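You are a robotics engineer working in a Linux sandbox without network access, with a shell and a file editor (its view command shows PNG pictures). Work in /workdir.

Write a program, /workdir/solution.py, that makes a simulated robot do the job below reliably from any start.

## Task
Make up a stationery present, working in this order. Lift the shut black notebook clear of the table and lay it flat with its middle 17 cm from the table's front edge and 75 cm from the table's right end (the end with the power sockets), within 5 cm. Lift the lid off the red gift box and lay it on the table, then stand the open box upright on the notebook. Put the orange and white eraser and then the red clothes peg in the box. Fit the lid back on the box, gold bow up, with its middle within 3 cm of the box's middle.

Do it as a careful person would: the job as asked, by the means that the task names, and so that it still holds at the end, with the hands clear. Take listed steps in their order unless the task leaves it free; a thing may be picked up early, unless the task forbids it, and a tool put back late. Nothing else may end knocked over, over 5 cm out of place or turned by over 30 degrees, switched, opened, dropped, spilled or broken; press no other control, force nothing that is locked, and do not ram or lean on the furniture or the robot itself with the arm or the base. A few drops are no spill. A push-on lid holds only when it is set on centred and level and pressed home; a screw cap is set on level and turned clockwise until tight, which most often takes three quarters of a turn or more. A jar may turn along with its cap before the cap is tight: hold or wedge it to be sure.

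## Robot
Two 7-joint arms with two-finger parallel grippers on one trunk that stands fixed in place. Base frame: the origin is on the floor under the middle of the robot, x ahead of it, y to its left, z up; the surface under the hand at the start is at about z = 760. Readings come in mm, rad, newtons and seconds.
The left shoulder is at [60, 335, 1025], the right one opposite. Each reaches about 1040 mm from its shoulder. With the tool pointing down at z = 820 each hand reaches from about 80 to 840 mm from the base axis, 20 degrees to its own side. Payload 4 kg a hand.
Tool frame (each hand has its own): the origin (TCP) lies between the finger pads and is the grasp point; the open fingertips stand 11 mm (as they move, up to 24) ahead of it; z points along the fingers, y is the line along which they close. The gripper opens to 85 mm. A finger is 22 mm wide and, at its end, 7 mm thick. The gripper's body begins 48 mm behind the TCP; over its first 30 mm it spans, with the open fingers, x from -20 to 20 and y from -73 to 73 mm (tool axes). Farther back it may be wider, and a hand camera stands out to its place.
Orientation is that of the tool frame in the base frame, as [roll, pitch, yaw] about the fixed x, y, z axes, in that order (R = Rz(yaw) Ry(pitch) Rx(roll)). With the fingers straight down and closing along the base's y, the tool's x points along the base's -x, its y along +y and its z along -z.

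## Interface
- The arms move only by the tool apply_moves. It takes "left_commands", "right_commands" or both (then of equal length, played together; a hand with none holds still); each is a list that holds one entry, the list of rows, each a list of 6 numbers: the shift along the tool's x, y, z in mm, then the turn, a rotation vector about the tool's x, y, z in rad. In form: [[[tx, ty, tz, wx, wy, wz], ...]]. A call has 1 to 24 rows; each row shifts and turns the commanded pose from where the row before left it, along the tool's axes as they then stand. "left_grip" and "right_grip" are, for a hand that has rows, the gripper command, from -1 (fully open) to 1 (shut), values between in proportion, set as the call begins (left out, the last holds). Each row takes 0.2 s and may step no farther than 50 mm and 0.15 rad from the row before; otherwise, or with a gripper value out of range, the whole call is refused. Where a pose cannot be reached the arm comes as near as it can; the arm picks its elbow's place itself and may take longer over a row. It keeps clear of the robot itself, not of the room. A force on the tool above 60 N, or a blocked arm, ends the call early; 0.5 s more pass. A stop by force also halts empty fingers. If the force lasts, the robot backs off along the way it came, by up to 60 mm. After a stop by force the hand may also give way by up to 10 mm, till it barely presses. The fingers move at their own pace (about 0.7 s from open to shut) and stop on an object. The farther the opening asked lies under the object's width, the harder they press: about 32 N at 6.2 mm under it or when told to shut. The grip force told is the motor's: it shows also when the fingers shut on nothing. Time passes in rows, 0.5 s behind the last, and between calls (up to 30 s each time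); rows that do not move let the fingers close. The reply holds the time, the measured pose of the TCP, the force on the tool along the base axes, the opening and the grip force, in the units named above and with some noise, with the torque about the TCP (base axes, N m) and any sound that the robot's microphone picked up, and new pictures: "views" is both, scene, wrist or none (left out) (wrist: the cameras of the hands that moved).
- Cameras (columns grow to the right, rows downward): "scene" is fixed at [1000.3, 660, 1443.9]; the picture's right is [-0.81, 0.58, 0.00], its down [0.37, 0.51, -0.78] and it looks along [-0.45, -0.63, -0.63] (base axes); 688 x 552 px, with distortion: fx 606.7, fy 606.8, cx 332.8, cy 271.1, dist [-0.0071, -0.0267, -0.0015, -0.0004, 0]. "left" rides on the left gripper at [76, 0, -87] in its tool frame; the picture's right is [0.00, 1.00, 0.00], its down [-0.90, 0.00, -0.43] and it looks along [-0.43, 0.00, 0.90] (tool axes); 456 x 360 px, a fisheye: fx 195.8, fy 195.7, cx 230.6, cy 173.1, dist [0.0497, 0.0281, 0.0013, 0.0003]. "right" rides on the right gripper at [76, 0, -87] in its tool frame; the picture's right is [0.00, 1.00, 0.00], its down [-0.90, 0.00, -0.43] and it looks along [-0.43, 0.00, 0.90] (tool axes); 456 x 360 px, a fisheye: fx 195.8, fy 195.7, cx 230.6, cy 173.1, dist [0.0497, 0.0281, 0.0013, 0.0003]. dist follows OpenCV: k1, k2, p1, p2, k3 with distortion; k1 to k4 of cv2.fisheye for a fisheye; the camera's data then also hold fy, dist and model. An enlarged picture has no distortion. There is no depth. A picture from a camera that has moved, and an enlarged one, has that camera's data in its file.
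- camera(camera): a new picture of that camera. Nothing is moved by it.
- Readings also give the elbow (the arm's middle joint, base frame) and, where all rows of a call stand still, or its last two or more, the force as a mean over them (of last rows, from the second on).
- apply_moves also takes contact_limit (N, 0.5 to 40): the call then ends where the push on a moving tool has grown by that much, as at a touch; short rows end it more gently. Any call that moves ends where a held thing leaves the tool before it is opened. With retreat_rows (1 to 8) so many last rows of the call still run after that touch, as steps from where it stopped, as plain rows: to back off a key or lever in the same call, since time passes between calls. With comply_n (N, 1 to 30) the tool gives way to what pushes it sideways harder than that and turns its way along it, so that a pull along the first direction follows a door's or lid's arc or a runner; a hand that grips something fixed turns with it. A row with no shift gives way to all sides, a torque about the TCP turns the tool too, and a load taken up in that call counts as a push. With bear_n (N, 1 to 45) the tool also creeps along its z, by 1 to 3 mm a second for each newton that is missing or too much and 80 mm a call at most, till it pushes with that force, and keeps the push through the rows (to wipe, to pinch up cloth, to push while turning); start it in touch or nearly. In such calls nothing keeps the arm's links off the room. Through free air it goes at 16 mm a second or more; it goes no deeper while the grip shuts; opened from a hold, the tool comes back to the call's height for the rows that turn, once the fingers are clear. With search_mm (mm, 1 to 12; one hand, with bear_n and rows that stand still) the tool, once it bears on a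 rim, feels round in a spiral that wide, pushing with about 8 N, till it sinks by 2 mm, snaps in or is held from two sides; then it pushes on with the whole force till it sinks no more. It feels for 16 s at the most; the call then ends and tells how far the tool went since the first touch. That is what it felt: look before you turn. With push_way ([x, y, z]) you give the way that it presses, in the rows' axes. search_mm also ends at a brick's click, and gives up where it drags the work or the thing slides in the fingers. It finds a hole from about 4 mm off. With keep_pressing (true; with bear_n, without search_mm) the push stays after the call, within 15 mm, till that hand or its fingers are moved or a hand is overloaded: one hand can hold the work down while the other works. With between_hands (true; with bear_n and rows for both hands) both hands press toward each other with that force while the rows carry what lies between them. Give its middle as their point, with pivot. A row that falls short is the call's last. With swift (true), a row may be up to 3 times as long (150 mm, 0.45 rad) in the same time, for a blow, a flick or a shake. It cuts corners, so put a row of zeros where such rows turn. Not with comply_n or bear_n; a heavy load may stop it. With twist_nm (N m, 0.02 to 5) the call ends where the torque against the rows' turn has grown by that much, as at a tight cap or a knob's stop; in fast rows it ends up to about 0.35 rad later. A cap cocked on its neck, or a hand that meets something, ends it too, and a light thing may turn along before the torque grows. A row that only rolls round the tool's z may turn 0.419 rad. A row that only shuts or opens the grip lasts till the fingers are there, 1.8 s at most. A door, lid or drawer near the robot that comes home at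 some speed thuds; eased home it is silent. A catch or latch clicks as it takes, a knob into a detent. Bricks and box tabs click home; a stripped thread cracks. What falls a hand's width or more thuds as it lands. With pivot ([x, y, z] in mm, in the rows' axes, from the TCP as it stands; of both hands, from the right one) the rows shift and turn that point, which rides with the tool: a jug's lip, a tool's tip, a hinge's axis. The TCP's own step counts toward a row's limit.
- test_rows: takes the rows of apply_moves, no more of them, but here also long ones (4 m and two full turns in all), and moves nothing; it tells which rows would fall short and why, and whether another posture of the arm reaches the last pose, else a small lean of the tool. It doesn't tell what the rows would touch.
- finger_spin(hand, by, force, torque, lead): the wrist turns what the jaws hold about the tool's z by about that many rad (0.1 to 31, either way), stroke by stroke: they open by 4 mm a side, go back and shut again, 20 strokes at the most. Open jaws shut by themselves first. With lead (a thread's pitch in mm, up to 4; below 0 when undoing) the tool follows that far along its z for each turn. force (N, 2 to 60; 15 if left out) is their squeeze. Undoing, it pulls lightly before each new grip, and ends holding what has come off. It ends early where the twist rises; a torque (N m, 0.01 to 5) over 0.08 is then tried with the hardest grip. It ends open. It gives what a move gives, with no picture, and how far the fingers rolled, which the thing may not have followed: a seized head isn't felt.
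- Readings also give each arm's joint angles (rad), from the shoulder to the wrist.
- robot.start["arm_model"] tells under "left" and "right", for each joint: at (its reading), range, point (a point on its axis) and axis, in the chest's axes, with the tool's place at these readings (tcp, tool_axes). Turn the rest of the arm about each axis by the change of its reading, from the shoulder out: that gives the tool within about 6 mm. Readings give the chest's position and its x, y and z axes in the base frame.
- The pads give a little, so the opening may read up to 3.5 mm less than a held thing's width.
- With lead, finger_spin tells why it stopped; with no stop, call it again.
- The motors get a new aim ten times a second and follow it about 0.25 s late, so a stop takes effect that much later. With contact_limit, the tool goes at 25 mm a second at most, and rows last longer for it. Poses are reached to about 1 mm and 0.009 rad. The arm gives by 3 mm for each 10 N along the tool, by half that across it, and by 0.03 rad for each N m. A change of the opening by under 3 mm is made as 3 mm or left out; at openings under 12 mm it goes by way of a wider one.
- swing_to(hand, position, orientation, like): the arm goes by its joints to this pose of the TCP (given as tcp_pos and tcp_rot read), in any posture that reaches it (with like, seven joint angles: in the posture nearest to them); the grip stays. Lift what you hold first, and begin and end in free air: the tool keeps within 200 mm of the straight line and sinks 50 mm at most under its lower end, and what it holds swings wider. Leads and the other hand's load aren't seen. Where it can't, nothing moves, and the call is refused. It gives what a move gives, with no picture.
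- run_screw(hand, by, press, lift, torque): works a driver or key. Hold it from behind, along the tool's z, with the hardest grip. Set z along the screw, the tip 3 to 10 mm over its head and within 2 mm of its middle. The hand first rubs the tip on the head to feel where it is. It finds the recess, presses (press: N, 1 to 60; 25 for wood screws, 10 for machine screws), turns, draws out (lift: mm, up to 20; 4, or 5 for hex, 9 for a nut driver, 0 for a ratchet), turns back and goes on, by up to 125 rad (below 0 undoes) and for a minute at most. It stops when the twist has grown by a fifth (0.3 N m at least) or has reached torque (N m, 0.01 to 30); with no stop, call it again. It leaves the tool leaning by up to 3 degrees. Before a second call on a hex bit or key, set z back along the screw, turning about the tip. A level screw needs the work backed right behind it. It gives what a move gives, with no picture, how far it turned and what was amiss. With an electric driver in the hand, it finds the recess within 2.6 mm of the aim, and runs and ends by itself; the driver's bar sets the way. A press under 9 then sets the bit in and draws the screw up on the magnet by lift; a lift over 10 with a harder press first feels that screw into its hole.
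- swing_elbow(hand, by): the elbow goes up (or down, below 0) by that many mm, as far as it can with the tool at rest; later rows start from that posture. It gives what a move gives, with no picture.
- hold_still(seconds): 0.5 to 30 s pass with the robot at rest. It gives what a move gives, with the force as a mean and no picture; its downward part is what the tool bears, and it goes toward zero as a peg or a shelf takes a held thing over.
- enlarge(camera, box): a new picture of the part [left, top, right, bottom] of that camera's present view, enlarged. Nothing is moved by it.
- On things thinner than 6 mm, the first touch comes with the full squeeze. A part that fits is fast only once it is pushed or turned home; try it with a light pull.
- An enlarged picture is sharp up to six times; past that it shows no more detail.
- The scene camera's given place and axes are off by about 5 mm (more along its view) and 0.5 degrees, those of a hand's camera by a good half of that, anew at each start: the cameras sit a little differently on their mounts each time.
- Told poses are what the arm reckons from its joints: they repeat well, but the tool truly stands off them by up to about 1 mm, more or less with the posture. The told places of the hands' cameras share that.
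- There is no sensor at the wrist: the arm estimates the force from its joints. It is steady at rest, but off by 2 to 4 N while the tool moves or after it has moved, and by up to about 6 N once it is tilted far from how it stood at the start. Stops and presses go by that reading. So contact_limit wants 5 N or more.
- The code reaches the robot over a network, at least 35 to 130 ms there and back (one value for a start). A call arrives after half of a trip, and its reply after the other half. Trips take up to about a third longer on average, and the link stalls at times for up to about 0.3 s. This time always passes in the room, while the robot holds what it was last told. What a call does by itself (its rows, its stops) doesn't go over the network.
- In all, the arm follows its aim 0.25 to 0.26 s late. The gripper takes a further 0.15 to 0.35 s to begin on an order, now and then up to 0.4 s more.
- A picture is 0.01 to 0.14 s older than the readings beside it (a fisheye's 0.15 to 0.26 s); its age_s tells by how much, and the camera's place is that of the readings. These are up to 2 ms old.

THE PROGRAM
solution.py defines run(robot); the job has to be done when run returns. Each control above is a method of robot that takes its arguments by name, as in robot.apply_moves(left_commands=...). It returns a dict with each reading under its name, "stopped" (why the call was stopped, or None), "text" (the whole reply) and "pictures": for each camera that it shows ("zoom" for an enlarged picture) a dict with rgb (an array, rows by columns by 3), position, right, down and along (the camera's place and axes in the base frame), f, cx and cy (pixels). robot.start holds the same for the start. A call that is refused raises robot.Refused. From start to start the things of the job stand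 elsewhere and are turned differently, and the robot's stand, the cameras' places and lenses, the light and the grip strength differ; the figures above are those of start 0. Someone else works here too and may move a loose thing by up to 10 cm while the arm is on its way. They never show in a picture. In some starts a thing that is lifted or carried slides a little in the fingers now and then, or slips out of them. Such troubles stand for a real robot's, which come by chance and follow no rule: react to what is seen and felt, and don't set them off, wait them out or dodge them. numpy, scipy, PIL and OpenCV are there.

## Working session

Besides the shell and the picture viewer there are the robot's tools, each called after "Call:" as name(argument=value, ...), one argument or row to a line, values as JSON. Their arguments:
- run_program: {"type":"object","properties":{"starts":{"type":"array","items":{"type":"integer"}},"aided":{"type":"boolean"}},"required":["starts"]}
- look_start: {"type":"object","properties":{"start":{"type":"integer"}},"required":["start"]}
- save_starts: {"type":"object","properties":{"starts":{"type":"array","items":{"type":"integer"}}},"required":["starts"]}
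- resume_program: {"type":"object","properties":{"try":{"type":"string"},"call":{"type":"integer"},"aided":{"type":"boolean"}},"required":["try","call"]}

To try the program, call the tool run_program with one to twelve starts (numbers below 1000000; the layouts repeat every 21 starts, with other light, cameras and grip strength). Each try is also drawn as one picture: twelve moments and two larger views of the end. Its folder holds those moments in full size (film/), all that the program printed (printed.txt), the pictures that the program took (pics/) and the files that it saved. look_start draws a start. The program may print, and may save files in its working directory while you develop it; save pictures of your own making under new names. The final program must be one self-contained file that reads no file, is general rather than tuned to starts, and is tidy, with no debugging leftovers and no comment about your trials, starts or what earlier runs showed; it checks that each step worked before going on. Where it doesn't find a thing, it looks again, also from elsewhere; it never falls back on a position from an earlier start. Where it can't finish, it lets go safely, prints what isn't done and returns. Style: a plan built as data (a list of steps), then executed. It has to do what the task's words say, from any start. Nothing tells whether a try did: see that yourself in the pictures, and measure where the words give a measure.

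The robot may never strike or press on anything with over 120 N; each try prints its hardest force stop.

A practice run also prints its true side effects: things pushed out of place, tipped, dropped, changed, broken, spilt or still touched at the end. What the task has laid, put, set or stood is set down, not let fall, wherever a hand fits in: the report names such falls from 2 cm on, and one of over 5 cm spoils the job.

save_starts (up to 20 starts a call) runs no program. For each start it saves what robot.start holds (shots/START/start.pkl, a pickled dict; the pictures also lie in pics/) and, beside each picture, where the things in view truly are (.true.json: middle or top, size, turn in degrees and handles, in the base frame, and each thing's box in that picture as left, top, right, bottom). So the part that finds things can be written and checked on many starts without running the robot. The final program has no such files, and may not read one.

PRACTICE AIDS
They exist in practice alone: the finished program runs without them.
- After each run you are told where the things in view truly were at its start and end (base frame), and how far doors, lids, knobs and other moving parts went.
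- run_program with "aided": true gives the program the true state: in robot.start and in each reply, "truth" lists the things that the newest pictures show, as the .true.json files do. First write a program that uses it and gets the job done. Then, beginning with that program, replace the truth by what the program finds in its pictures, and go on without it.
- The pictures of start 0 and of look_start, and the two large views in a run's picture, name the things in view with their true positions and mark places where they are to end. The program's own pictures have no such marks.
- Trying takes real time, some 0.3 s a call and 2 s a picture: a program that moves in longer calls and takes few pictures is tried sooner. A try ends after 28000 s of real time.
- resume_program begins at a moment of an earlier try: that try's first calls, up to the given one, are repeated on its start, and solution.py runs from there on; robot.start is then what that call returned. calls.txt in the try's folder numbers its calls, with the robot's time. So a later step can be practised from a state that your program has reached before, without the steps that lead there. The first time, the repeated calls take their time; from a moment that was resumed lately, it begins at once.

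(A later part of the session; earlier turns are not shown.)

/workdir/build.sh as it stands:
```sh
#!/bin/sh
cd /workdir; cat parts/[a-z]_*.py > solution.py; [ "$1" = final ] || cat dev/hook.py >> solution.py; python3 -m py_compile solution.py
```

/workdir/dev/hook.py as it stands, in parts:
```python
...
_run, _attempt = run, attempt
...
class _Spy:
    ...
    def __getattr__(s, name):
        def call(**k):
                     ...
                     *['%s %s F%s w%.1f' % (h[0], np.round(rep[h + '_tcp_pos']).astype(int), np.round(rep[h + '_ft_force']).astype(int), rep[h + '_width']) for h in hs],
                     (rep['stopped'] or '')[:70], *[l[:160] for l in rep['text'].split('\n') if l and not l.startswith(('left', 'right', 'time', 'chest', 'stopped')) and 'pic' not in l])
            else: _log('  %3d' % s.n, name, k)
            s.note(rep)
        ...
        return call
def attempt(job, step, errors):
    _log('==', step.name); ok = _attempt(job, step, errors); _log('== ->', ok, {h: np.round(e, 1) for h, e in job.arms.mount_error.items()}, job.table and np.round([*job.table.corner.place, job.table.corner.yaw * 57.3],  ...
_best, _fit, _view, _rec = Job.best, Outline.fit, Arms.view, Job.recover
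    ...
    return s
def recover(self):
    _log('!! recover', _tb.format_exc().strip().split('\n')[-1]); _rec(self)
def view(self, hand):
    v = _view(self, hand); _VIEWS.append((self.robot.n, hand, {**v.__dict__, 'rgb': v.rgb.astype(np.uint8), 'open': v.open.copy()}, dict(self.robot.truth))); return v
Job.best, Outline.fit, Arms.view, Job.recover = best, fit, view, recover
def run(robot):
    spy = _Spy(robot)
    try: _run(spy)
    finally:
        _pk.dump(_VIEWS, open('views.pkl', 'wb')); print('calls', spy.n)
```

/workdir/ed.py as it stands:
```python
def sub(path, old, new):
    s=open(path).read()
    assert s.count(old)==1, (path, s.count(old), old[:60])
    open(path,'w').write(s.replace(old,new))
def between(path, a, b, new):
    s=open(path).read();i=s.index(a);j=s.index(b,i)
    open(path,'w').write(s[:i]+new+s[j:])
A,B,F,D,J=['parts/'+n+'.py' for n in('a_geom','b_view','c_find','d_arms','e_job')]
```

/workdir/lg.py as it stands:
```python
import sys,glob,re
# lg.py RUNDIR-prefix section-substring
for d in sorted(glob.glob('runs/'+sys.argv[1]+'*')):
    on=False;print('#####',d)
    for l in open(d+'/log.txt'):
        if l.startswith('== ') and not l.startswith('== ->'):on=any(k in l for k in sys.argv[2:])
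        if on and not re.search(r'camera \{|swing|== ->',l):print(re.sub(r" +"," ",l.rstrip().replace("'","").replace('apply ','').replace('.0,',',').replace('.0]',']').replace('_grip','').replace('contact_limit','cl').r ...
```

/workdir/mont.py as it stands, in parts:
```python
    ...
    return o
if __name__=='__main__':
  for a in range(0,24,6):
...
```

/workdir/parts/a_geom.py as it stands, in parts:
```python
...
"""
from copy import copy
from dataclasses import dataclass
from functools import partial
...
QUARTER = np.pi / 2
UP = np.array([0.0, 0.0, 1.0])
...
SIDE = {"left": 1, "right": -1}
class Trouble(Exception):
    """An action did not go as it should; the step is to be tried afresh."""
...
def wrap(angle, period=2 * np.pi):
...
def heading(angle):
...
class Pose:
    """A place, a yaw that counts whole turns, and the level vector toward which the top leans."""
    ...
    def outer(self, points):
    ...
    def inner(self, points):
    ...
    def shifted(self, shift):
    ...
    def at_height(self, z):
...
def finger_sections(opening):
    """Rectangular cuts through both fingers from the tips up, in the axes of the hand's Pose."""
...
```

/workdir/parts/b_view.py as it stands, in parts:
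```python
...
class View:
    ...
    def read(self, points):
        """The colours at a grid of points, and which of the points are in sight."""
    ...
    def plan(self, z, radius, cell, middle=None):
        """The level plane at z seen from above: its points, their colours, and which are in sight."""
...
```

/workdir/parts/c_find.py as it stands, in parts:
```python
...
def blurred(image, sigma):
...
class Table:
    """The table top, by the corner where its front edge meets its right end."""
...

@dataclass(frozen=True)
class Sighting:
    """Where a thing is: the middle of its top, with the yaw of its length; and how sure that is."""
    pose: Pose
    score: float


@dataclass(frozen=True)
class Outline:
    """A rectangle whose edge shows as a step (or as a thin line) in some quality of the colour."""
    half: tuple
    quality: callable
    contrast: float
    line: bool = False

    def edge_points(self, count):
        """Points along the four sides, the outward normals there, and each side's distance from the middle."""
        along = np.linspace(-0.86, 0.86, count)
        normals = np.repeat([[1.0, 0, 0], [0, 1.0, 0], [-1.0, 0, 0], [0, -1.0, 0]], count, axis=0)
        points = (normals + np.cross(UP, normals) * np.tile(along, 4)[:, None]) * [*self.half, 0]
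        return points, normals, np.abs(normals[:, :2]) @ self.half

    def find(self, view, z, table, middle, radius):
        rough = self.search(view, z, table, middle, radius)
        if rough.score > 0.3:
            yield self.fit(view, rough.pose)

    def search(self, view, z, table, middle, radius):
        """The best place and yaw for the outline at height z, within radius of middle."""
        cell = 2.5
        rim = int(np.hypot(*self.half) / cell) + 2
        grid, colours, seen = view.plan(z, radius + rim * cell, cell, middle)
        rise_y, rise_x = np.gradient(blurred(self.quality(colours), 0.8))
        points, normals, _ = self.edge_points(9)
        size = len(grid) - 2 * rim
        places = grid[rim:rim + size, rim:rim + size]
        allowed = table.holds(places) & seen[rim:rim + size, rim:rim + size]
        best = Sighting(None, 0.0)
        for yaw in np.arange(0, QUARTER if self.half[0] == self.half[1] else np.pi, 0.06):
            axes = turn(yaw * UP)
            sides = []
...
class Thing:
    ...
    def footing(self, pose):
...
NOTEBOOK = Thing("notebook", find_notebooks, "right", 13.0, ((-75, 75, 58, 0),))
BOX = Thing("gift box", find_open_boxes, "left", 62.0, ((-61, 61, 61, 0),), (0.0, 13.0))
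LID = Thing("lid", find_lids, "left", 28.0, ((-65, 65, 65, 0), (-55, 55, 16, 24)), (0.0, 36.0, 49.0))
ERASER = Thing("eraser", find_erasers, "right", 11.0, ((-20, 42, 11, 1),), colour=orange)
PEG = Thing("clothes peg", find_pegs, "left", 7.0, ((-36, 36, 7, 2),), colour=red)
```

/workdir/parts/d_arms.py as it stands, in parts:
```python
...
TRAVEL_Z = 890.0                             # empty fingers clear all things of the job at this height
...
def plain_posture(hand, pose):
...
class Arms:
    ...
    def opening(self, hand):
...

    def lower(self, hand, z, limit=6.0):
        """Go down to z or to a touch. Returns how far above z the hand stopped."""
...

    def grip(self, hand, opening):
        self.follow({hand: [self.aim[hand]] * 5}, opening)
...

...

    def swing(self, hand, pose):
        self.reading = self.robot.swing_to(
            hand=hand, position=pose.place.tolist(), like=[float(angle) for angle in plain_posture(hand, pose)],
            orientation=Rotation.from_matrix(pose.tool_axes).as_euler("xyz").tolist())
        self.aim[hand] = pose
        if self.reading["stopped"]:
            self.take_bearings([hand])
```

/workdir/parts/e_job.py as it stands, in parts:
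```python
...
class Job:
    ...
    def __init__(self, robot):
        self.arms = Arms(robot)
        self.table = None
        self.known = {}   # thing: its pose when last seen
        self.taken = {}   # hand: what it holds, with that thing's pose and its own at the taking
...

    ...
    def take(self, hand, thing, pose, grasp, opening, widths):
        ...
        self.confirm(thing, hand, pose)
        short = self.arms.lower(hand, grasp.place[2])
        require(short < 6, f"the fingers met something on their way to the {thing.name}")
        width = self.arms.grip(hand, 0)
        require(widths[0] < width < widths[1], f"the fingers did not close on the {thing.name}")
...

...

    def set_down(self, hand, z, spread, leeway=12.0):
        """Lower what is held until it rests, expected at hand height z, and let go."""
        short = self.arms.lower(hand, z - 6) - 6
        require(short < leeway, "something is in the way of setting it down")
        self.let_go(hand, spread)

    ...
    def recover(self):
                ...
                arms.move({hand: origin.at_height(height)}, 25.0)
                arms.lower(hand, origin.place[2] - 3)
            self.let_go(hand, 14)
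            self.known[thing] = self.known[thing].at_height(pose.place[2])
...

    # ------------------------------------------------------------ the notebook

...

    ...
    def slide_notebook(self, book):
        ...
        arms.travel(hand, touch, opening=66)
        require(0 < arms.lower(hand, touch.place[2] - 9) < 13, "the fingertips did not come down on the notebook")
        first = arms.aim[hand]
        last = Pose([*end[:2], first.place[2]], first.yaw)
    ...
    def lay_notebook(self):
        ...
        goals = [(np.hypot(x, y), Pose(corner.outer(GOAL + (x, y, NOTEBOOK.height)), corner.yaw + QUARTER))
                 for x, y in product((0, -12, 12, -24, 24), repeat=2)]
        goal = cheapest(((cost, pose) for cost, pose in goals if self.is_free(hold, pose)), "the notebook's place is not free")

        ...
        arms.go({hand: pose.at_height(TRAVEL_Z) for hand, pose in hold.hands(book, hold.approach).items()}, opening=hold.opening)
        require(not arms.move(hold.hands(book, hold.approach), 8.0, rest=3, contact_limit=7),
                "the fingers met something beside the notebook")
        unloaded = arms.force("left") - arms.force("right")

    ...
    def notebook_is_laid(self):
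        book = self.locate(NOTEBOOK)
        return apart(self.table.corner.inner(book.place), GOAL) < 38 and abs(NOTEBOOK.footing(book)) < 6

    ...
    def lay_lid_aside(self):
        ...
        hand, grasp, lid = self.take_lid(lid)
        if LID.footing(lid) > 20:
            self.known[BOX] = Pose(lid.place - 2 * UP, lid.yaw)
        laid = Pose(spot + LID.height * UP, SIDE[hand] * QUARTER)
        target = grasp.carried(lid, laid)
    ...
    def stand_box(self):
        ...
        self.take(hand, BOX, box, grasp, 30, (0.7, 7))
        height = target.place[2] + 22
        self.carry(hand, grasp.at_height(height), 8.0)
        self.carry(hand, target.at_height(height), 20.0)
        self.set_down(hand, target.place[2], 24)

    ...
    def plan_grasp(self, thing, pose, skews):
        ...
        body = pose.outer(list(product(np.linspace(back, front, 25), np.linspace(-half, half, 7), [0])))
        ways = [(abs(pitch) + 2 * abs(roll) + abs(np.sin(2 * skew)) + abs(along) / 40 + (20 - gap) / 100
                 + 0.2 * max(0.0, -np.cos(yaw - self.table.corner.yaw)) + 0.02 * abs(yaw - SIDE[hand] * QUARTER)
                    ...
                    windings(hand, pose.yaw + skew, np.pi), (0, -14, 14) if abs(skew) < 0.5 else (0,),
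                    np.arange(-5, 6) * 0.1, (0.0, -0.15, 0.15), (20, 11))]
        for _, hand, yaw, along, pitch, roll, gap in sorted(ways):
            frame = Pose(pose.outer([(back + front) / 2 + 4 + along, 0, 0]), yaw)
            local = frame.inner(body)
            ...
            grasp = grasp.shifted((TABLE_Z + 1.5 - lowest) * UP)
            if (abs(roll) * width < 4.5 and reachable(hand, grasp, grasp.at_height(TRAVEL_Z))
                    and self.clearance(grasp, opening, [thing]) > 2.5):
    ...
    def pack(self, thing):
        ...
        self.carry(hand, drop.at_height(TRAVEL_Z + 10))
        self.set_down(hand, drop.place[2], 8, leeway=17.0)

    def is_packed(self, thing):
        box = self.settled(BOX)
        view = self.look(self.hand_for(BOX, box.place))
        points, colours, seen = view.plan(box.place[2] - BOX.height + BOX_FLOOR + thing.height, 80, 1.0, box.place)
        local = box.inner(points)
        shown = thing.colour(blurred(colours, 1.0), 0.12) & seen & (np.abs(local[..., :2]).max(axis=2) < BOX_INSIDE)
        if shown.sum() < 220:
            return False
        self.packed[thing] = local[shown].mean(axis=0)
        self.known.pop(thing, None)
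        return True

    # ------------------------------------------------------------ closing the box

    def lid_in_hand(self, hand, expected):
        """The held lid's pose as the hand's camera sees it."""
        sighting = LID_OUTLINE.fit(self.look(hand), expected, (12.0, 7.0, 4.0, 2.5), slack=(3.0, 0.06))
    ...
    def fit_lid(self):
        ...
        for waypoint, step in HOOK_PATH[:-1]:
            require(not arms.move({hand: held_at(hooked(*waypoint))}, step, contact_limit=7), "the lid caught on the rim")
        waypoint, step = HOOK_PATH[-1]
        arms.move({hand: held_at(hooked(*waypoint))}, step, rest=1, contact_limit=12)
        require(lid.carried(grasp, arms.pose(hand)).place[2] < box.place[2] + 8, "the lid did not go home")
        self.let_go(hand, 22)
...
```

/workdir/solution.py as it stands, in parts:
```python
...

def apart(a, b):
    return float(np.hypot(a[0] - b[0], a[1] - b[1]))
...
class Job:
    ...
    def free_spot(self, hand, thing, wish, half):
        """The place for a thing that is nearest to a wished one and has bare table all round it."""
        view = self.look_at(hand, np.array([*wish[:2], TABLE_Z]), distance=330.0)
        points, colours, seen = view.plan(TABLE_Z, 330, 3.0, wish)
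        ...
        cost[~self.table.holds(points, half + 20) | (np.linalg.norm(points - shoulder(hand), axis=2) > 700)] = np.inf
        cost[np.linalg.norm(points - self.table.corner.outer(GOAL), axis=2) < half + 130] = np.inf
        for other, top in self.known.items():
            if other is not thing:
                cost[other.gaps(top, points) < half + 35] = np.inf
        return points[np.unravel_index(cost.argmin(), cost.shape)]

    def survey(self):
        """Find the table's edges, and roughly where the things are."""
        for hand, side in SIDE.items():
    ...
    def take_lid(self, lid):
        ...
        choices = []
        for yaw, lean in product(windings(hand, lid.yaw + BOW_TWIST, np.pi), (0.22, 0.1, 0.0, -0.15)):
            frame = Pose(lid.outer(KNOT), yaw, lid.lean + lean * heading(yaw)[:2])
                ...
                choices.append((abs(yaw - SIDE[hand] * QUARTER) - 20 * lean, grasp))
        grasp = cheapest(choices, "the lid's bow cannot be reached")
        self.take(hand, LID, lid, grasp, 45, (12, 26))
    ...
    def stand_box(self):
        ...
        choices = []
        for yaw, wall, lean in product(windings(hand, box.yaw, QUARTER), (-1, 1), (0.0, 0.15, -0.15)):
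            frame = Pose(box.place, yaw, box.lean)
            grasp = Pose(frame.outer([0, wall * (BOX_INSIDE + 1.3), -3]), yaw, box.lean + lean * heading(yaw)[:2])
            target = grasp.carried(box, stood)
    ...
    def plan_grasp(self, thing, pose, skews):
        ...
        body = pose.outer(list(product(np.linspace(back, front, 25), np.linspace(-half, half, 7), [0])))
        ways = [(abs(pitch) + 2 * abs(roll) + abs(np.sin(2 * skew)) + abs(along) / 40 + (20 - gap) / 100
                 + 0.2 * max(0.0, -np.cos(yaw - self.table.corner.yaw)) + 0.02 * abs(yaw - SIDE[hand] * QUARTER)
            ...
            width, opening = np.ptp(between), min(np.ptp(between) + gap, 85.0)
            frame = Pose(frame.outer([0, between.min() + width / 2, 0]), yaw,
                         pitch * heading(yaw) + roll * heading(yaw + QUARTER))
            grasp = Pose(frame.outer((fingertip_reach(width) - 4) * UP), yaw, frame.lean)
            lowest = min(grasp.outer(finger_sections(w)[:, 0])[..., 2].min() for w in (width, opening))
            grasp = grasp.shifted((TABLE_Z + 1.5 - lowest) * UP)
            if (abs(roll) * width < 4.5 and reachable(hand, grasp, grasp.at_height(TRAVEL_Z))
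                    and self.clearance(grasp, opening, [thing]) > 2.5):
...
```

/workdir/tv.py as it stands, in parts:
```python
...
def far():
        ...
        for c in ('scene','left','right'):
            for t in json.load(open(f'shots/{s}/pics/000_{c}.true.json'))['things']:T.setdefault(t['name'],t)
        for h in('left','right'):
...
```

```bash
cd /workdir && python3 - <<'EOF'
from ed import *
sub(A,"from copy import copy\n","from contextlib import suppress\nfrom copy import copy\n")
between(D,"    def lower(self","    def grip(self",'''    def feel(self, targets, step, limit, leeway=2.0):
        """Go gently to these poses, or to a touch. Returns whether the hands came within leeway of them.

        The force is only an estimate, so a touch short of that counts when it is felt a second time.
        """
        for _ in range(2):
            if not self.move(targets, step, rest=1, contact_limit=limit):
                return True
            if all(np.linalg.norm(self.pose(hand).place - target.place) < leeway for hand, target in targets.items()):
                return True
            if "left the tool" in (self.reading["stopped"] or ""):
                raise Trouble("what was held has slipped out")
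        return False

    def lower(self, hand, z, leeway):
        return self.feel({hand: self.aim[hand].at_height(z)}, 6.0, 6.0, leeway)

''')
s=open(D).read();i=s.index("    def swing(self")
open(D,'w').write(s[:i]+'''    def swing(self, hand, pose):
        """Go to a pose in the plain posture, if the robot finds a way."""
        with suppress(self.robot.Refused):
            self.reading = self.robot.swing_to(
                hand=hand, position=pose.place.tolist(), like=[float(angle) for angle in plain_posture(hand, pose)],
                orientation=Rotation.from_matrix(pose.tool_axes).as_euler("xyz").tolist())
            self.aim[hand] = pose
            if self.reading["stopped"]:
                self.take_bearings([hand])
''')
sub(J,'''        short = self.arms.lower(hand, grasp.place[2])
        require(short < 6, f"the fingers met something on their way to the {thing.name}")
''','''        require(self.arms.lower(hand, grasp.place[2], 6.0), f"the fingers met something on their way to the {thing.name}")
''')
sub(J,'''    def set_down(self, hand, z, spread, leeway=12.0):
        """Lower what is held until it rests, expected at hand height z, and let go."""
        short = self.arms.lower(hand, z - 6) - 6
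        require(short < leeway, "something is in the way of setting it down")
''','''    def set_down(self, hand, z, spread, sag=20.0):
        """Lower what is held until it rests and let go: at hand height z, or up to sag higher if it has slid."""
        require(self.arms.lower(hand, z - 6, 6 + sag), "something is in the way of setting it down")
''')
sub(J,"                arms.lower(hand, origin.place[2] - 3)\n","                arms.move({hand: origin.shifted(-3 * UP)}, 6.0, contact_limit=8)\n")
sub(J,'''        require(0 < arms.lower(hand, touch.place[2] - 9) < 13, "the fingertips did not come down on the notebook")
''','''        arms.lower(hand, touch.place[2] - 9, 13.0)
        require(-8 < arms.pose(hand).place[2] - touch.place[2] < 4, "the fingertips did not come down on the notebook")
''')
sub(J,'''        require(not arms.move(hold.hands(book, hold.approach), 8.0, rest=3, contact_limit=7),
                "the fingers met something beside the notebook")
        unloaded''','''        require(arms.feel(hold.hands(book, hold.approach), 8.0, 7.0), "the fingers met something beside the notebook")
        arms.move(hold.hands(book, hold.approach), 2.0, rest=3)
        unloaded''')
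sub(J,'''                 for x, y in product((0, -12, 12, -24, 24), repeat=2)]
''','''                 for x, y in product(range(-36, 37, 12), repeat=2) if np.hypot(x, y) < 37]
''')
sub(J,"GOAL) < 38 and abs(","GOAL) < 43 and abs(")
sub(J,'''        height = target.place[2] + 22
''','''        height = target.place[2] + 30
''')
sub(J,"self.set_down(hand, target.place[2], 24)","self.set_down(hand, target.place[2], 24, sag=28.0)")
sub(J,"self.set_down(hand, drop.place[2], 8, leeway=17.0)","self.set_down(hand, drop.place[2], 8)")
sub(J,'''            require(not arms.move({hand: held_at(hooked(*waypoint))}, step, contact_limit=7), "the lid caught on the rim")
''','''            require(arms.feel({hand: held_at(hooked(*waypoint))}, step, 7.0), "the lid caught on the rim")
''')
sub(J,'''        arms.move({hand: held_at(hooked(*waypoint))}, step, rest=1, contact_limit=12)
''','''        arms.feel({hand: held_at(hooked(*waypoint))}, step, 12.0, leeway=10.0)
''')
sub(J,'''        if LID.footing(lid) > 20:
            self.known[BOX] = Pose(lid.place - 2 * UP, lid.yaw)
''','''        self.known.setdefault(BOX, Pose(lid.place - 2 * UP, lid.yaw))
''')
between(J,"    def is_packed(self","    # ------------------------------------------------------------ closing",'''    def is_packed(self, thing):
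        """Whether the thing's colour shows on the box's floor, from one side or another."""
        box = self.settled(BOX)
        hand = self.hand_for(BOX, box.place)
        for yaw in (QUARTER, np.pi):
            view = self.look_at(hand, box.place, yaw)
            points, colours, seen = view.plan(box.place[2] - BOX.height + BOX_FLOOR + thing.height, 90, 1.0, box.place)
            local = box.inner(points)
            shown = thing.colour(blurred(colours, 1.0), 0.12) & seen & (np.abs(local[..., :2]).max(axis=2) < BOX_INSIDE)
            if shown.sum() > 220:
                self.packed[thing] = local[shown].mean(axis=0)
                self.known.pop(thing, None)
                return True
        return False

''')
s=open(J).read();i=s.index("@dataclass(frozen=True)\nclass Step")
open(J,'w').write(s[:i]+'''@dataclass(frozen=True)
class Step:
    name: str
    act: callable
    check: callable = None
    needs: tuple = ()   # earlier steps whose results are looked at, and put right, before another try
    tries: int = 5


LID_ASIDE = Step("lay the lid on the table", Job.lay_lid_aside, Job.lid_is_aside)
BOX_STOOD = Step("stand the box on the notebook", Job.stand_box, Job.box_is_stood)
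PLAN = [
    Step("find the table", Job.survey, tries=2),
    Step("find the gift box", partial(Job.calibrate, thing=LID)),
    Step("find the notebook", partial(Job.calibrate, thing=NOTEBOOK)),
    Step("lift the notebook and lay it at its place", Job.lay_notebook, Job.notebook_is_laid),
    LID_ASIDE,
    BOX_STOOD,
    Step("put the eraser in the box", partial(Job.pack, thing=ERASER), partial(Job.is_packed, thing=ERASER), (BOX_STOOD,)),
    Step("put the peg in the box", partial(Job.pack, thing=PEG), partial(Job.is_packed, thing=PEG), (BOX_STOOD,)),
    Step("fit the lid on the box", Job.fit_lid, Job.lid_is_fitted, (LID_ASIDE, BOX_STOOD)),
    Step("take the hands clear", Job.clear_hands),
]


def succeeds(job, name, action):
    """Run an act or a check. After trouble the hands are made free again."""
    try:
        return action is None or action(job) in (None, True)
    except job.errors as error:
        print(f"{name}: {error}")
        job.recover()
        return False


def attempt(job, step):
    """Try a step until its check bears it out. Returns whether it did."""
    for again in range(step.tries):
        if again and not all(succeeds(job, need.name, need.check) or attempt(job, need) for need in step.needs):
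            return False
        if succeeds(job, step.name, step.act) and succeeds(job, step.name, step.check):
            return True
    return False


def run(robot):
    job = Job(robot)
    for index, step in enumerate(PLAN):
        if not attempt(job, step):
            succeeds(job, PLAN[-1].name, PLAN[-1].act)
            print("Not done: " + "; ".join(left.name for left in PLAN[index:-1] or PLAN[-1:]) + ".")
            return
    print("The present is made up.")
''')
sub(J,'''        self.arms = Arms(robot)
''','''        self.arms = Arms(robot)
        self.errors = (Trouble, robot.Refused)
''')
between(J,"    def recover(self):","    # ------------------------------------------------------------ the notebook",'''    def recover(self):
        """Put back whatever is still held, and raise the hands."""
        arms = self.arms
        for hand, (thing, pose, origin) in list(self.taken.items()):
            with suppress(*self.errors):
                if arms.opening(hand) > 1:
                    height = max(TRAVEL_Z + 15, arms.aim[hand].place[2])
                    arms.move({hand: arms.aim[hand].at_height(height)}, 10.0)
                    arms.move({hand: origin.at_height(height)}, 25.0)
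                    arms.feel({hand: origin.shifted(-3 * UP)}, 6.0, 6.0, leeway=10.0)
            with suppress(*self.errors):
                self.let_go(hand, 14)
            self.known[thing] = self.known.get(thing, pose).at_height(pose.place[2])
        self.taken.clear()
        for hand in SIDE:
            with suppress(*self.errors):
                if arms.aim[hand].place[2] < TRAVEL_Z - 3:
                    if arms.opening(hand) < 30:
                        arms.grip(hand, arms.opening(hand) + 8)
                    arms.move({hand: arms.aim[hand].at_height(TRAVEL_Z)}, 15.0)

''')
H='dev/hook.py'
sub(H,"def attempt(job, step, errors):","def attempt(job, step):")
sub(H,"_attempt(job, step, errors)","_attempt(job, step)")
sub(H,".split('\\n')[-1])",".split('\\n')[-1].replace('<run_path>.Trouble: ',''))")
EOF
cat > t9.py <<'EOF'
from tv import *
# reach coverage for a moved box / lid
class Stop(Exception):pass
def mk(front,end):
    j=S.Job.__new__(S.Job);j.table=S.Table(S.Pose([front,end,760]));g=j.table.corner.outer(S.GOAL)
    j.known={S.NOTEBOOK:S.Pose(g+[0,0,13],np.pi/2)}
    def take(*a):raise Stop
    j.take=take;j.settled=lambda th:j.known[th]
    return j
def ok(f):
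    try:f()
    except Stop:return True
    except S.Trouble:return False
for front in(315,365,415):
  for end in(-820,-920):
    out=[]
    for what in('lid','box','view','lid2'):
        s=''
        for r in (60,100):
          for a in range(0,360,30):
            j=mk(front,end);p=j.table.corner.outer([265,970,62])+r*S.heading(np.radians(a))
            if what=='lid':j.known[S.LID]=S.Pose(p+[0,0,2],np.pi/2);o=ok(lambda:j.take_lid(j.known[S.LID]))
            if what=='lid2':j.known[S.LID]=S.Pose(p+[-40,200,-34],np.pi/2);o=ok(lambda:j.take_lid(j.known[S.LID]))
            if what=='box':j.known[S.BOX]=S.Pose(p,0);o=ok(j.stand_box)
            if what=='view':o=all(S.viewpoint('left',p,y,190) for y in(np.pi/2,np.pi,1.5*np.pi))
            s+='.' if o else 'X'
          s+=' '
        out.append(what+' '+s)
    print(front,end,*out)
EOF
python3 t9.py
```

```text
315 -820 lid ............ ............  box ............ ............  view ............ ............  lid2 ............ ............ 
315 -920 lid ............ ............  box ............ ............  view ............ ............  lid2 ............ ............ 
365 -820 lid ............ ............  box ............ ............  view ............ ............  lid2 ............ ............ 
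365 -920 lid ............ X..........X  box ............ ............  view ............ ............  lid2 ............ ............ 
415 -820 lid ............ XX........XX  box ............ ............  view ............ ............  lid2 ............ ............ 
415 -920 lid X.........XX XX........XX  box ............ X..........X  view ............ ............  lid2 ............ ............ 
```

```bash
cd /workdir && python3 - <<'EOF'
from ed import *
between(J,"        for yaw, lean in product(windings(hand, lid.yaw + BOW_TWIST","        grasp = cheapest(choices, \"the lid's bow",'''        for yaw, pitch, roll in product(windings(hand, lid.yaw + BOW_TWIST, np.pi), (0.22, 0.1, 0.0, -0.15, 0.35),
                                        (0.0, -0.12, 0.12, -0.24, 0.24)):
            frame = Pose(lid.outer(KNOT), yaw, lid.lean + slanted(yaw, pitch, roll))
            grasp = Pose(frame.outer(14 * UP), yaw, frame.lean)
            if reachable(hand, grasp, grasp.shifted(60 * UP)) and self.clearance(grasp, 45, [LID]) > 3:
                choices.append((abs(yaw - SIDE[hand] * QUARTER) + 20 * abs(pitch - 0.22) + 100 * abs(roll), grasp))
''')
sub(A,'''def apart(a, b):''','''def slanted(yaw, pitch, roll):
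    """The lean that is so much along a heading and so much to the left of it."""
    return (pitch * heading(yaw) + roll * heading(yaw + QUARTER))[:2]


def apart(a, b):''')
sub(J,'''            frame = Pose(frame.outer([0, between.min() + width / 2, 0]), yaw,
                         pitch * heading(yaw) + roll * heading(yaw + QUARTER))
''','''            frame = Pose(frame.outer([0, between.min() + width / 2, 0]), yaw, slanted(yaw, pitch, roll))
''')
sub(J,"(-1, 1), (0.0, 0.15, -0.15)):","(-1, 1), (0.0, 0.15, -0.15, 0.3, -0.3)):")
sub(J,"box.lean + lean * heading(yaw)[:2])","box.lean + slanted(yaw, lean, 0.0))")
sub(J,'''            grasp = grasp.shifted((TABLE_Z + 1.5 - lowest) * UP)
''','''            grasp = grasp.shifted((ground + 1.5 - lowest) * UP)
''')
sub(J,'''        ways = [(abs(pitch) + 2''','''        ground = TABLE_Z + NOTEBOOK.height * (NOTEBOOK.gaps(self.known[NOTEBOOK], body.mean(axis=0)) < 0)
        ways = [(abs(pitch) + 2''')
sub(J,'''        for other, top in self.known.items():
            if other is not thing:
                cost[other.gaps(top, points) < half + 35] = np.inf
''','''        for other, top in self.known.items():
            if other is not thing:
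                cost[other.gaps(top, points) < half + 35] = np.inf
            if other is not thing and other.colour:
                way = np.linspace(top.place, goal, 20)
                cost += 0.1 * (np.linalg.norm(points[..., None, :] - way, axis=-1).min(axis=-1) < half + 25)
''')
sub(J,'''        cost[np.linalg.norm(points - self.table.corner.outer(GOAL), axis=2) < half + 130] = np.inf
''','''        goal = self.table.corner.outer(GOAL)
        cost[np.linalg.norm(points - goal, axis=2) < half + 130] = np.inf
''')
sub(J,'''        """The place for a thing that is nearest to a wished one and has bare table all round it."""
''','''        """A place near a wished one with bare table all round it, and off the small things' ways to the box."""
''')
EOF
python3 t9.py; ./build.sh; sed -i 's/(0.0, -0.12, 0.12, -0.24, 0.24)):/((0.24,) if BOX not in self.known else (0.0,))):/' solution.py; grep -c "if BOX not in self.known else" solution.py
```

```text
315 -820 lid ............ ............  box ............ ............  view ............ ............  lid2 ............ ............ 
315 -920 lid ............ ............  box ............ ............  view ............ ............  lid2 ............ ............ 
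365 -820 lid ............ ............  box ............ ............  view ............ ............  lid2 ............ ............ 
365 -920 lid ............ ............  box ............ ............  view ............ ............  lid2 ............ ............ 
415 -820 lid ............ ............  box ............ ............  view ............ ............  lid2 ............ ............ 
415 -920 lid ............ ............  box ............ ............  view ............ ............  lid2 ............ ............ 
1
```

Call:
run_program(
  starts=[20],
  aided=true,
)

```text
start 20: the program ran to its end; ended at 449 s after 228 calls; force stops 0; side effects: none; picture: runs/016_start20/film.png
truly, at the start (base frame, mm): notebook middle [421.0, -486.0, 766.0], turned 5.0 degrees; front strip top [490.0, 0.0, 760.0], turned -90.0 degrees; box lid middle [630.0, 150.0, 822.0], turned -90.0 degrees; craft table middle [795.0, 0.0, 380.0], turned -90.0 degrees; gift box middle [630.0, 150.0, 791.0], turned -90.0 degrees; eraser middle [742.0, -29.0, 766.0], turned 82.0 degrees; clothes peg middle [401.0, 248.0, 764.0], turned 10.0 degrees; red clothes peg leg middle [403.0, 255.0, 764.0], turned to -0.0 degrees (shut 0.0, open 15.0)
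truly, at the end (base frame, mm): notebook middle [533.0, -70.0, 766.0], turned 0.0 degrees; front strip top [490.0, 0.0, 760.0], turned -90.0 degrees; box lid middle [543.0, -73.0, 835.0], turned -90.0 degrees; craft table middle [795.0, 0.0, 380.0], turned -90.0 degrees; gift box middle [542.0, -74.0, 804.0], turned -90.0 degrees; glue gun cord middle [746.0, -487.0, 766.0]
truly, parts that move: red clothes peg leg turns from 0 (shut) to 15 (open) degrees: -0 at the start, -0 to -0 on the way, -0 at the end; glue gun switch turns from -12 (shut) to 12 (open) degrees: 12 at the start, 12 to 12 on the way, 12 at the end; glue gun trigger turns from 0 (shut) to 20 (open) degrees: -0 at the start, -0 to -0 on the way, -0 at the end
stand the box on the notebook: stopped in row 14 (left hand): the held thing left the tool; the commanded pose is now the measured one
put the eraser in the box: the fingers did not close on the eraser
put the eraser in the box: stopped in row 6 (right hand): the held thing left the tool; the commanded pose is now the measured one
put the eraser in the box: stopped in row 4 (right hand): the held thing left the tool; the commanded pose is now the measured one
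The present is made up.
calls 228
```

```bash
cd /workdir && python3 lg.py 016_start20 "lay the lid" "stand the box" "put the eraser" | cut -c1-125
```

```text
##### runs/016_start20
== lay the lid on the table
 65 t142 {right: -0.41} r [ 341 -480 950] F[0 0 0] w60.8
 67 t147 {left: -0.41} l [629 210 927] F[-2 1 -1] w60.5
 see lid 0.95 [629.3 149.7 824.1] yaw 89.7 lean [-0.2 0.6]
 69 t149 {left: -0.41} l [ 590 399 1004] F[-3 -1 -1] w60.5
 71 t152 {left: -0.06} l [626 152 907] F[-2 0 -1] w45.1
 see lid 0.96 [629.3 149.1 824.1] yaw 89.7 lean [-0.2 0.5]
 73 t155 {cl: 6.0} l [627 152 854] F[0 0 1] w45.1
 74 t157 {left: 1.0} l [626 153 854] F[0 1 2] w19.7
 TRUE box lid [630, 150, 822] -86.0 0 [796, 848]
 TRUE gift box [630, 150, 791] -87.0 0 [760, 822]
 75 t159 l [626 152 897] F[-2 2 -2] w19.7
 TRUE box lid [631, 150, 865] -85.0 1 [838, 893]
 76 t162 l [586 352 897] F[-1 0 -3] w19.7
 TRUE box lid [591, 349, 865] -85.0 2 [837, 893]
 77 t166 {cl: 6.0} l [586 353 820] F[-1 0 -2] w19.7 stopped in row 15 (left hand): the force on the tool changed by as muc
 TRUE box lid [591, 350, 787] -85.0 1 [760, 815]
 78 t168 {left: 0.02} l [586 353 820] F[-1 1 -2] w42.4
 79 t170 l [586 352 890] F[-2 0 -2] w42.4
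 80 t172 {left: -0.41} l [589 410 895] F[-2 0 -2] w60.5
 see lid 0.88 [590.5 349.6 788.9] yaw 94.7 lean [0.2 0.5]
== stand the box on the notebook
 82 t174 {left: -0.41} l [629 210 924] F[-1 0 -2] w60.5
 see gift box 1.00 [630.8 149.4 822.7] yaw 4.0 lean [-0.1 -0.2]
 84 t176 {left: 0.29} l [571 146 889] F[-2 0 -2] w30.5
 see gift box 0.82 [630.4 147.5 819.9] yaw 3.9 lean [-0.9 0.1]
 86 t180 {cl: 6.0} l [571 145 819] F[ 0 -1 0] w30.5
 87 t182 {left: 1.0} l [571 145 819] F[ 0 -1 0] w2.7
 88 t184 l [571 145 862] F[-2 0 -3] w2.7
 TRUE gift box [630, 149, 834] -86.0 0 [802, 865]
 89 t187 l [476 -69 862] F[-2 1 -1] w0.0 stopped in row 14 (left hand): the held thing left the tool; the comma
 TRUE gift box [545, -48, 804] -90.0 0 [773, 835]
!! recover stopped in row 14 (left hand): the held thing left the tool; the commanded pose is now the measured one
 90 t190 {left: 0.67} l [476 -69 862] F[-2 1 -1] w14.0
 91 t191 l [476 -69 907] F[-2 1 -2] w14.0
 92 t193 {left: -0.41} l [535 -8 925] F[ 0 1 -1] w59.9
 see gift box 1.00 [544.2 -49.4 835.3] yaw 90.3 lean [ 0.4 -0.6]
 94 t195 {left: -0.41} l [544 11 938] F[-2 0 -1] w59.9
 see gift box 1.00 [544.3 -49.1 835. ] yaw 0.2 lean [ 0.9 -0.4]
 96 t196 {left: 0.29} l [485 -49 890] F[-2 -1 -2] w30.0
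 see gift box 0.99 [544.1 -50.2 835.6] yaw 0.0 lean [ 1. -0.]
 98 t200 {cl: 6.0} l [485 -49 832] F[-2 -1 -2] w30.0
 99 t202 {left: 1.0} l [485 -49 832] F[-2 0 -2] w2.7
 100 t204 l [484 -49 862] F[-2 0 -2] w2.7
 TRUE gift box [544, -48, 834] -89.0 0 [803, 865]
 101 t205 l [476 -69 862] F[-2 1 -2] w2.7
 TRUE gift box [536, -68, 834] -90.0 0 [803, 865]
 102 t207 {cl: 6.0} l [477 -70 832] F[-1 0 0] w2.7 stopped in row 7 (left hand): the force on the tool changed by as much
 TRUE gift box [536, -69, 804] -90.0 0 [773, 835]
 103 t209 {left: 0.37} l [477 -70 832] F[-1 0 0] w26.7
 104 t211 l [477 -69 890] F[-1 0 -1] w26.7
 105 t212 {left: -0.41} l [536 -8 938] F[-1 0 -1] w59.9
 see gift box 1.00 [535.2 -69.3 835.1] yaw 89.8 lean [ 0.4 -0.6]
== put the eraser in the box
 107 t216 {left: -0.41} l [341 479 950] F[-3 0 -1] w59.9
 109 t222 {right: -0.41} r [ 733 -100 891] F[0 1 0] w60.8
 see eraser 1.00 [741.2 -38.2 771. ] yaw 83.1 lean [0. 0.]
 111 t223 {right: 0.01} r [740 -25 891] F[-1 3 0] w41.6
 see eraser 0.79 [740.7 -38.6 771. ] yaw 81.8 lean [0. 0.]
 113 t228 {cl: 6.0} r [740 -25 789] F[-2 2 1] w41.6
 TRUE eraser [699, 12, 766] 84.0 0 [760, 772]
 114 t230 {right: 1.0} r [740 -25 790] F[-1 1 1] w0.0
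!! recover the fingers did not close on the eraser
 115 t233 {right: 0.81} r [740 -25 790] F[-1 2 1] w8.1
 116 t235 r [740 -25 890] F[-1 2 -1] w8.1
 117 t239 {right: -0.41} r [ 342 -480 950] F[0 1 0] w59.9
 119 t244 {left: -0.41} l [535 -9 937] F[-1 1 0] w59.9
 see gift box 1.00 [535.2 -68.8 835.4] yaw -0.1 lean [ 0.3 -0.6]
 121 t247 {left: -0.41} l [339 480 949] F[ 0 -1 -1] w59.9
 123 t253 {right: -0.41} r [ 732 -103 890] F[-1 2 1] w59.9
 see eraser 1.00 [698.5 2.7 771. ] yaw 84.1 lean [0. 0.]
 125 t255 {right: -0.41} r [694 -61 890] F[0 0 0] w59.9
 see eraser 1.00 [698.4 2.3 771. ] yaw 84.4 lean [0. 0.]
 127 t256 {right: 0.01} r [697 18 890] F[-1 1 0] w42.1
 see eraser 1.00 [697.9 1.9 771. ] yaw 84.0 lean [0. 0.]
 129 t262 {cl: 6.0} r [698 17 788] F[-1 2 2] w42.1
 130 t264 {right: 1.0} r [698 17 788] F[-1 2 2] w22.7
 TRUE eraser [701, 11, 766] 84.0 0 [760, 772]
 131 t265 r [699 17 866] F[-1 2 1] w0.0 stopped in row 6 (right hand): the held thing left the tool; the comma
 TRUE eraser [703, 14, 766] 85.0 0 [760, 772]
!! recover stopped in row 6 (right hand): the held thing left the tool; the commanded pose is now the measured one
 132 t267 {right: 0.67} r [699 18 866] F[-1 2 0] w14.0
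 133 t269 r [698 17 912] F[-1 2 0] w14.0
 134 t273 {right: -0.41} r [ 341 -480 950] F[0 0 1] w60.5
 136 t278 {left: -0.41} l [534 -9 938] F[-2 0 -1] w59.9
 see gift box 1.00 [535.3 -68.7 834.9] yaw 90.0 lean [ 0.2 -0.3]
 138 t280 {left: -0.41} l [534 -8 939] F[-2 0 0] w59.9
 see gift box 1.00 [535.2 -69. 835.3] yaw -0.0 lean [ 0.2 -0.5]
 140 t281 {left: -0.41} l [534 -8 939] F[-2 0 -1] w59.9
 142 t285 {left: -0.41} l [473 -70 939] F[-2 1 -1] w59.9
 144 t288 {left: -0.41} l [339 480 950] F[-2 0 0] w59.9
 146 t295 {right: -0.41} r [695 -61 890] F[-1 1 1] w60.5
 see eraser 1.00 [703.1 4.3 771. ] yaw 87.1 lean [0. 0.]
 148 t297 {right: 0.01} r [701 19 890] F[ 0 0 -1] w42.4
 see eraser 1.00 [702.4 4.1 771. ] yaw 86.4 lean [0. 0.]
 150 t302 {cl: 6.0} r [702 19 788] F[-1 2 1] w42.4
 151 t304 {right: 1.0} r [702 19 789] F[0 2 0] w22.7
 TRUE eraser [705, 14, 766] 87.0 0 [760, 772]
 152 t305 r [702 19 845] F[-1 1 1] w0.0 stopped in row 4 (right hand): the held thing left the tool; the comma
 TRUE eraser [711, 14, 766] 83.0 0 [760, 772]
!! recover stopped in row 4 (right hand): the held thing left the tool; the commanded pose is now the measured one
 153 t308 {right: 0.67} r [702 19 845] F[-1 2 1] w14.0
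 154 t309 r [702 19 890] F[0 2 0] w14.0
 155 t313 {right: -0.41} r [ 341 -480 949] F[-2 1 0] w59.9
 157 t319 {left: -0.41} l [533 -9 935] F[-1 2 -1] w59.9
 158 t320 {left: -0.41} l [536 -8 938] F[-1 1 0] w59.9
 see gift box 1.00 [535.3 -69.2 834.9] yaw 89.9 lean [-0. -0.3]
 160 t321 {left: -0.41} l [536 -8 938] F[-1 1 0] w59.9
 see gift box 1.00 [535.3 -69.1 835.1] yaw -0.0 lean [-0.1 -0.3]
 162 t323 {left: -0.41} l [536 -8 938] F[-1 1 -1] w59.9
 164 t326 {left: -0.41} l [475 -70 939] F[-1 0 -2] w59.9
 166 t330 {left: -0.41} l [340 480 950] F[-1 0 -1] w59.9
 168 t337 {right: -0.41} r [700 -59 890] F[-1 2 0] w59.9
 see eraser 1.00 [710.6 4.8 771. ] yaw 84.3 lean [0. 0.]
 170 t338 {right: 0.01} r [712 14 890] F[-2 2 0] w42.1
 see eraser 1.00 [710.6 4.4 771. ] yaw 84.2 lean [0. 0.]
 172 t343 {cl: 6.0} r [712 14 788] F[-1 2 0] w42.1
 173 t345 {right: 1.0} r [712 14 788] F[-1 2 0] w21.9
 174 t348 r [712 14 891] F[-1 2 0] w21.9
 TRUE eraser [712, 14, 869] 84.0 0 [863, 875]
 175 t351 r [ 535 -132 924] F[0 2 0] w21.9
 TRUE eraser [535, -138, 902] 90.0 17 [887, 917]
 see gift box 1.00 [536.2 -68.2 835.7] yaw 90.0 lean [ 0.1 -0.7]
 177 t353 r [523 -56 900] F[-1 0 0] w21.9
 TRUE eraser [518, -58, 879] 48.0 19 [863, 895]
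 178 t358 {cl: 6.0} r [523 -57 814] F[-1 0 1] w21.9 stopped in row 17 (right hand): the force on the tool changed by as mu
 TRUE eraser [517, -59, 793] 48.0 18 [777, 809]
 179 t360 {right: 0.3} r [523 -56 814] F[-1 1 0] w30.0
 TRUE eraser [516, -59, 783] 47.0 0 [777, 789]
 180 t362 r [523 -56 890] F[-1 1 0] w30.0
 181 t365 {right: -0.41} r [ 338 -480 950] F[-1 2 0] w59.9
 183 t369 {left: -0.41} l [536 -9 936] F[-2 1 -1] w59.9
 184 t370 {left: -0.41} l [536 -8 938] F[-2 1 -1] w59.9
 see gift box 1.00 [535.4 -69.4 835.2] yaw 89.9 lean [ 0. -0.6]
 186 t372 {left: -0.41} l [536 -8 938] F[-1 1 -1] w59.9
```

```bash
cd /workdir && cat > t10.py <<'EOF'
from tv import *
def plan(front,end,th,x,y,yaw,centre=True):
    j=S.Job.__new__(S.Job);j.table=S.Table(S.Pose([front,end,760]));g=j.table.corner.outer(S.GOAL)
    j.known={S.NOTEBOOK:S.Pose(g+[0,0,13],np.pi/2),S.BOX:S.Pose(g+[0,0,75],0)}
    p=S.Pose([x,y,760+th.height],np.radians(yaw))
    if centre and th is S.ERASER:p=S.Pose(p.outer([-11,0,0]),p.yaw)
    w=j.plan_grasp(th,p,*([S.SKEWS] if hasattr(S,'SKEWS') else [(0,-.25,.25)]))
    if not w:return 'none'
    h,gr,o=w;tips=gr.outer(S.finger_sections(2*th.blocks[0][2])[:,0])[:,[0,2],2]-760
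    return '%s pitch %.2f roll %.2f skew %.2f along %.0f open %.0f z %.1f tips %s'%(h,gr.lean@S.heading(gr.yaw)[:2],gr.lean@S.heading(gr.yaw+np.pi/2)[:2],S.wrap(gr.yaw-p.yaw,np.pi),p.inner(gr.outer([0,0,-20]))[0],o,gr.place[2],np.round(tips.ravel(),1))
if __name__=='__main__':
    for a in((741.2,-38.2,83.1),(698.4,2.3,84.4),(703.1,4.3,87.1),(710.6,4.8,84.3)):print(a,plan(365,-820,S.ERASER,*a,False))
    for s in range(21):
        T={}
        for c in ['scene','left','right']:
            for t in json.load(open(f'shots/{s}/pics/000_{c}.true.json'))['things']:T.setdefault(t['name'],t)
        tb=T['craft table']['centre'];t=T['eraser'];r=plan(tb[0]-430,tb[1]-820,S.ERASER,*t['centre'][:2],t['yaw'])
        if 'pitch 0.00 roll 0.00' not in r.replace('-0.00','0.00'):print(s,r)
EOF
python3 t10.py
```

```text
(741.2, -38.2, 83.1) right pitch 0.10 roll -0.15 skew 0.00 along 15 open 42 z 788.7 tips [4.7 2.5 8.  5.8]
(698.4, 2.3, 84.4) right pitch 0.20 roll 0.00 skew 0.00 along 15 open 42 z 787.0 tips [5.9 1.5 5.9 1.5]
(703.1, 4.3, 87.1) right pitch -0.00 roll -0.15 skew 0.00 along 15 open 42 z 787.7 tips [2.5 2.5 5.8 5.8]
(710.6, 4.8, 84.3) right pitch 0.30 roll 0.00 skew 0.00 along 15 open 42 z 787.5 tips [8.  1.5 8.  1.5]
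0 right pitch 0.10 roll 0.00 skew 0.00 along 15 open 42 z 786.3 tips [3.7 1.5 3.7 1.5]
2 right pitch -0.20 roll -0.00 skew 0.00 along 15 open 42 z 787.0 tips [1.5 5.9 1.5 5.9]
6 right pitch -0.50 roll -0.00 skew 0.00 along 15 open 42 z 787.6 tips [ 1.5 12.   1.5 12. ]
7 right pitch -0.00 roll -0.15 skew 0.00 along 15 open 42 z 787.7 tips [2.5 2.5 5.8 5.8]
8 right pitch -0.10 roll -0.00 skew 0.00 along 15 open 42 z 786.3 tips [1.5 3.7 1.5 3.7]
12 right pitch -0.00 roll -0.15 skew 0.00 along 15 open 42 z 787.7 tips [2.5 2.5 5.8 5.8]
20 right pitch 0.10 roll -0.15 skew 0.00 along 15 open 42 z 788.7 tips [4.7 2.5 8.  5.8]
```

```bash
cd /workdir && python3 - <<'EOF'
from ed import *
sub(J,"ways = [(abs(pitch) + 2 * abs(roll) + abs(np.sin(2 * skew)) +","ways = [(abs(pitch) + 6 * abs(roll) + 0.6 * abs(np.sin(2 * skew)) +")
sub(J,"(ground + 1.5 - lowest)","(ground + 0.3 - lowest)")
sub(J,"np.arange(-5, 6) * 0.1, (0.0, -0.15, 0.15), (20, 11))]","np.arange(-6, 7) * 0.1, (0.0, -0.12, 0.12), (20, 11))]")
sub(J,"(abs(roll) * width < 4.5 and","(abs(roll) * width < 4 and")
sub(J,"pose.outer([(back + front) / 2 + 4 + along, 0, 0])","pose.outer([5 + along, 0, 0])")
EOF
python3 t10.py; python3 t7.py; ./build.sh
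```

```text
(741.2, -38.2, 83.1) right pitch 0.40 roll 0.00 skew 0.00 along 5 open 42 z 786.5 tips [8.9 0.3 8.9 0.3]
(698.4, 2.3, 84.4) right pitch 0.20 roll 0.00 skew 0.00 along 5 open 42 z 785.8 tips [4.7 0.3 4.7 0.3]
(703.1, 4.3, 87.1) right pitch 0.30 roll 0.00 skew 0.00 along 5 open 42 z 786.3 tips [6.8 0.3 6.8 0.3]
(710.6, 4.8, 84.3) right pitch 0.30 roll 0.00 skew 0.00 along 5 open 42 z 786.3 tips [6.8 0.3 6.8 0.3]
0 right pitch 0.10 roll 0.00 skew 0.00 along 5 open 42 z 785.1 tips [2.5 0.3 2.5 0.3]
2 right pitch -0.10 roll -0.00 skew 0.00 along 5 open 42 z 785.1 tips [0.3 2.5 0.3 2.5]
6 right pitch -0.50 roll -0.00 skew 0.00 along 5 open 42 z 786.4 tips [ 0.3 10.8  0.3 10.8]
7 right pitch 0.30 roll 0.00 skew -0.25 along 5 open 50 z 785.8 tips [ 6.3 -0.2  6.3 -0.2]
8 right pitch -0.10 roll -0.00 skew 0.00 along 5 open 42 z 785.1 tips [0.3 2.5 0.3 2.5]
12 right pitch 0.20 roll 0.00 skew -0.25 along 5 open 50 z 785.3 tips [ 4.2 -0.2  4.2 -0.2]
20 right pitch 0.40 roll 0.00 skew 0.00 along 5 open 42 z 786.5 tips [8.9 0.3 8.9 0.3]
clothes peg left [ 74. -22.   7.] 84 gap 3 365 3.3s
Counter({('eraser', 'direct'): 138, ('clothes peg', 'direct'): 131, ('clothes peg', 'aside'): 18, ('eraser', 'aside'): 12, ('clothes peg', 'none'): 1})
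```

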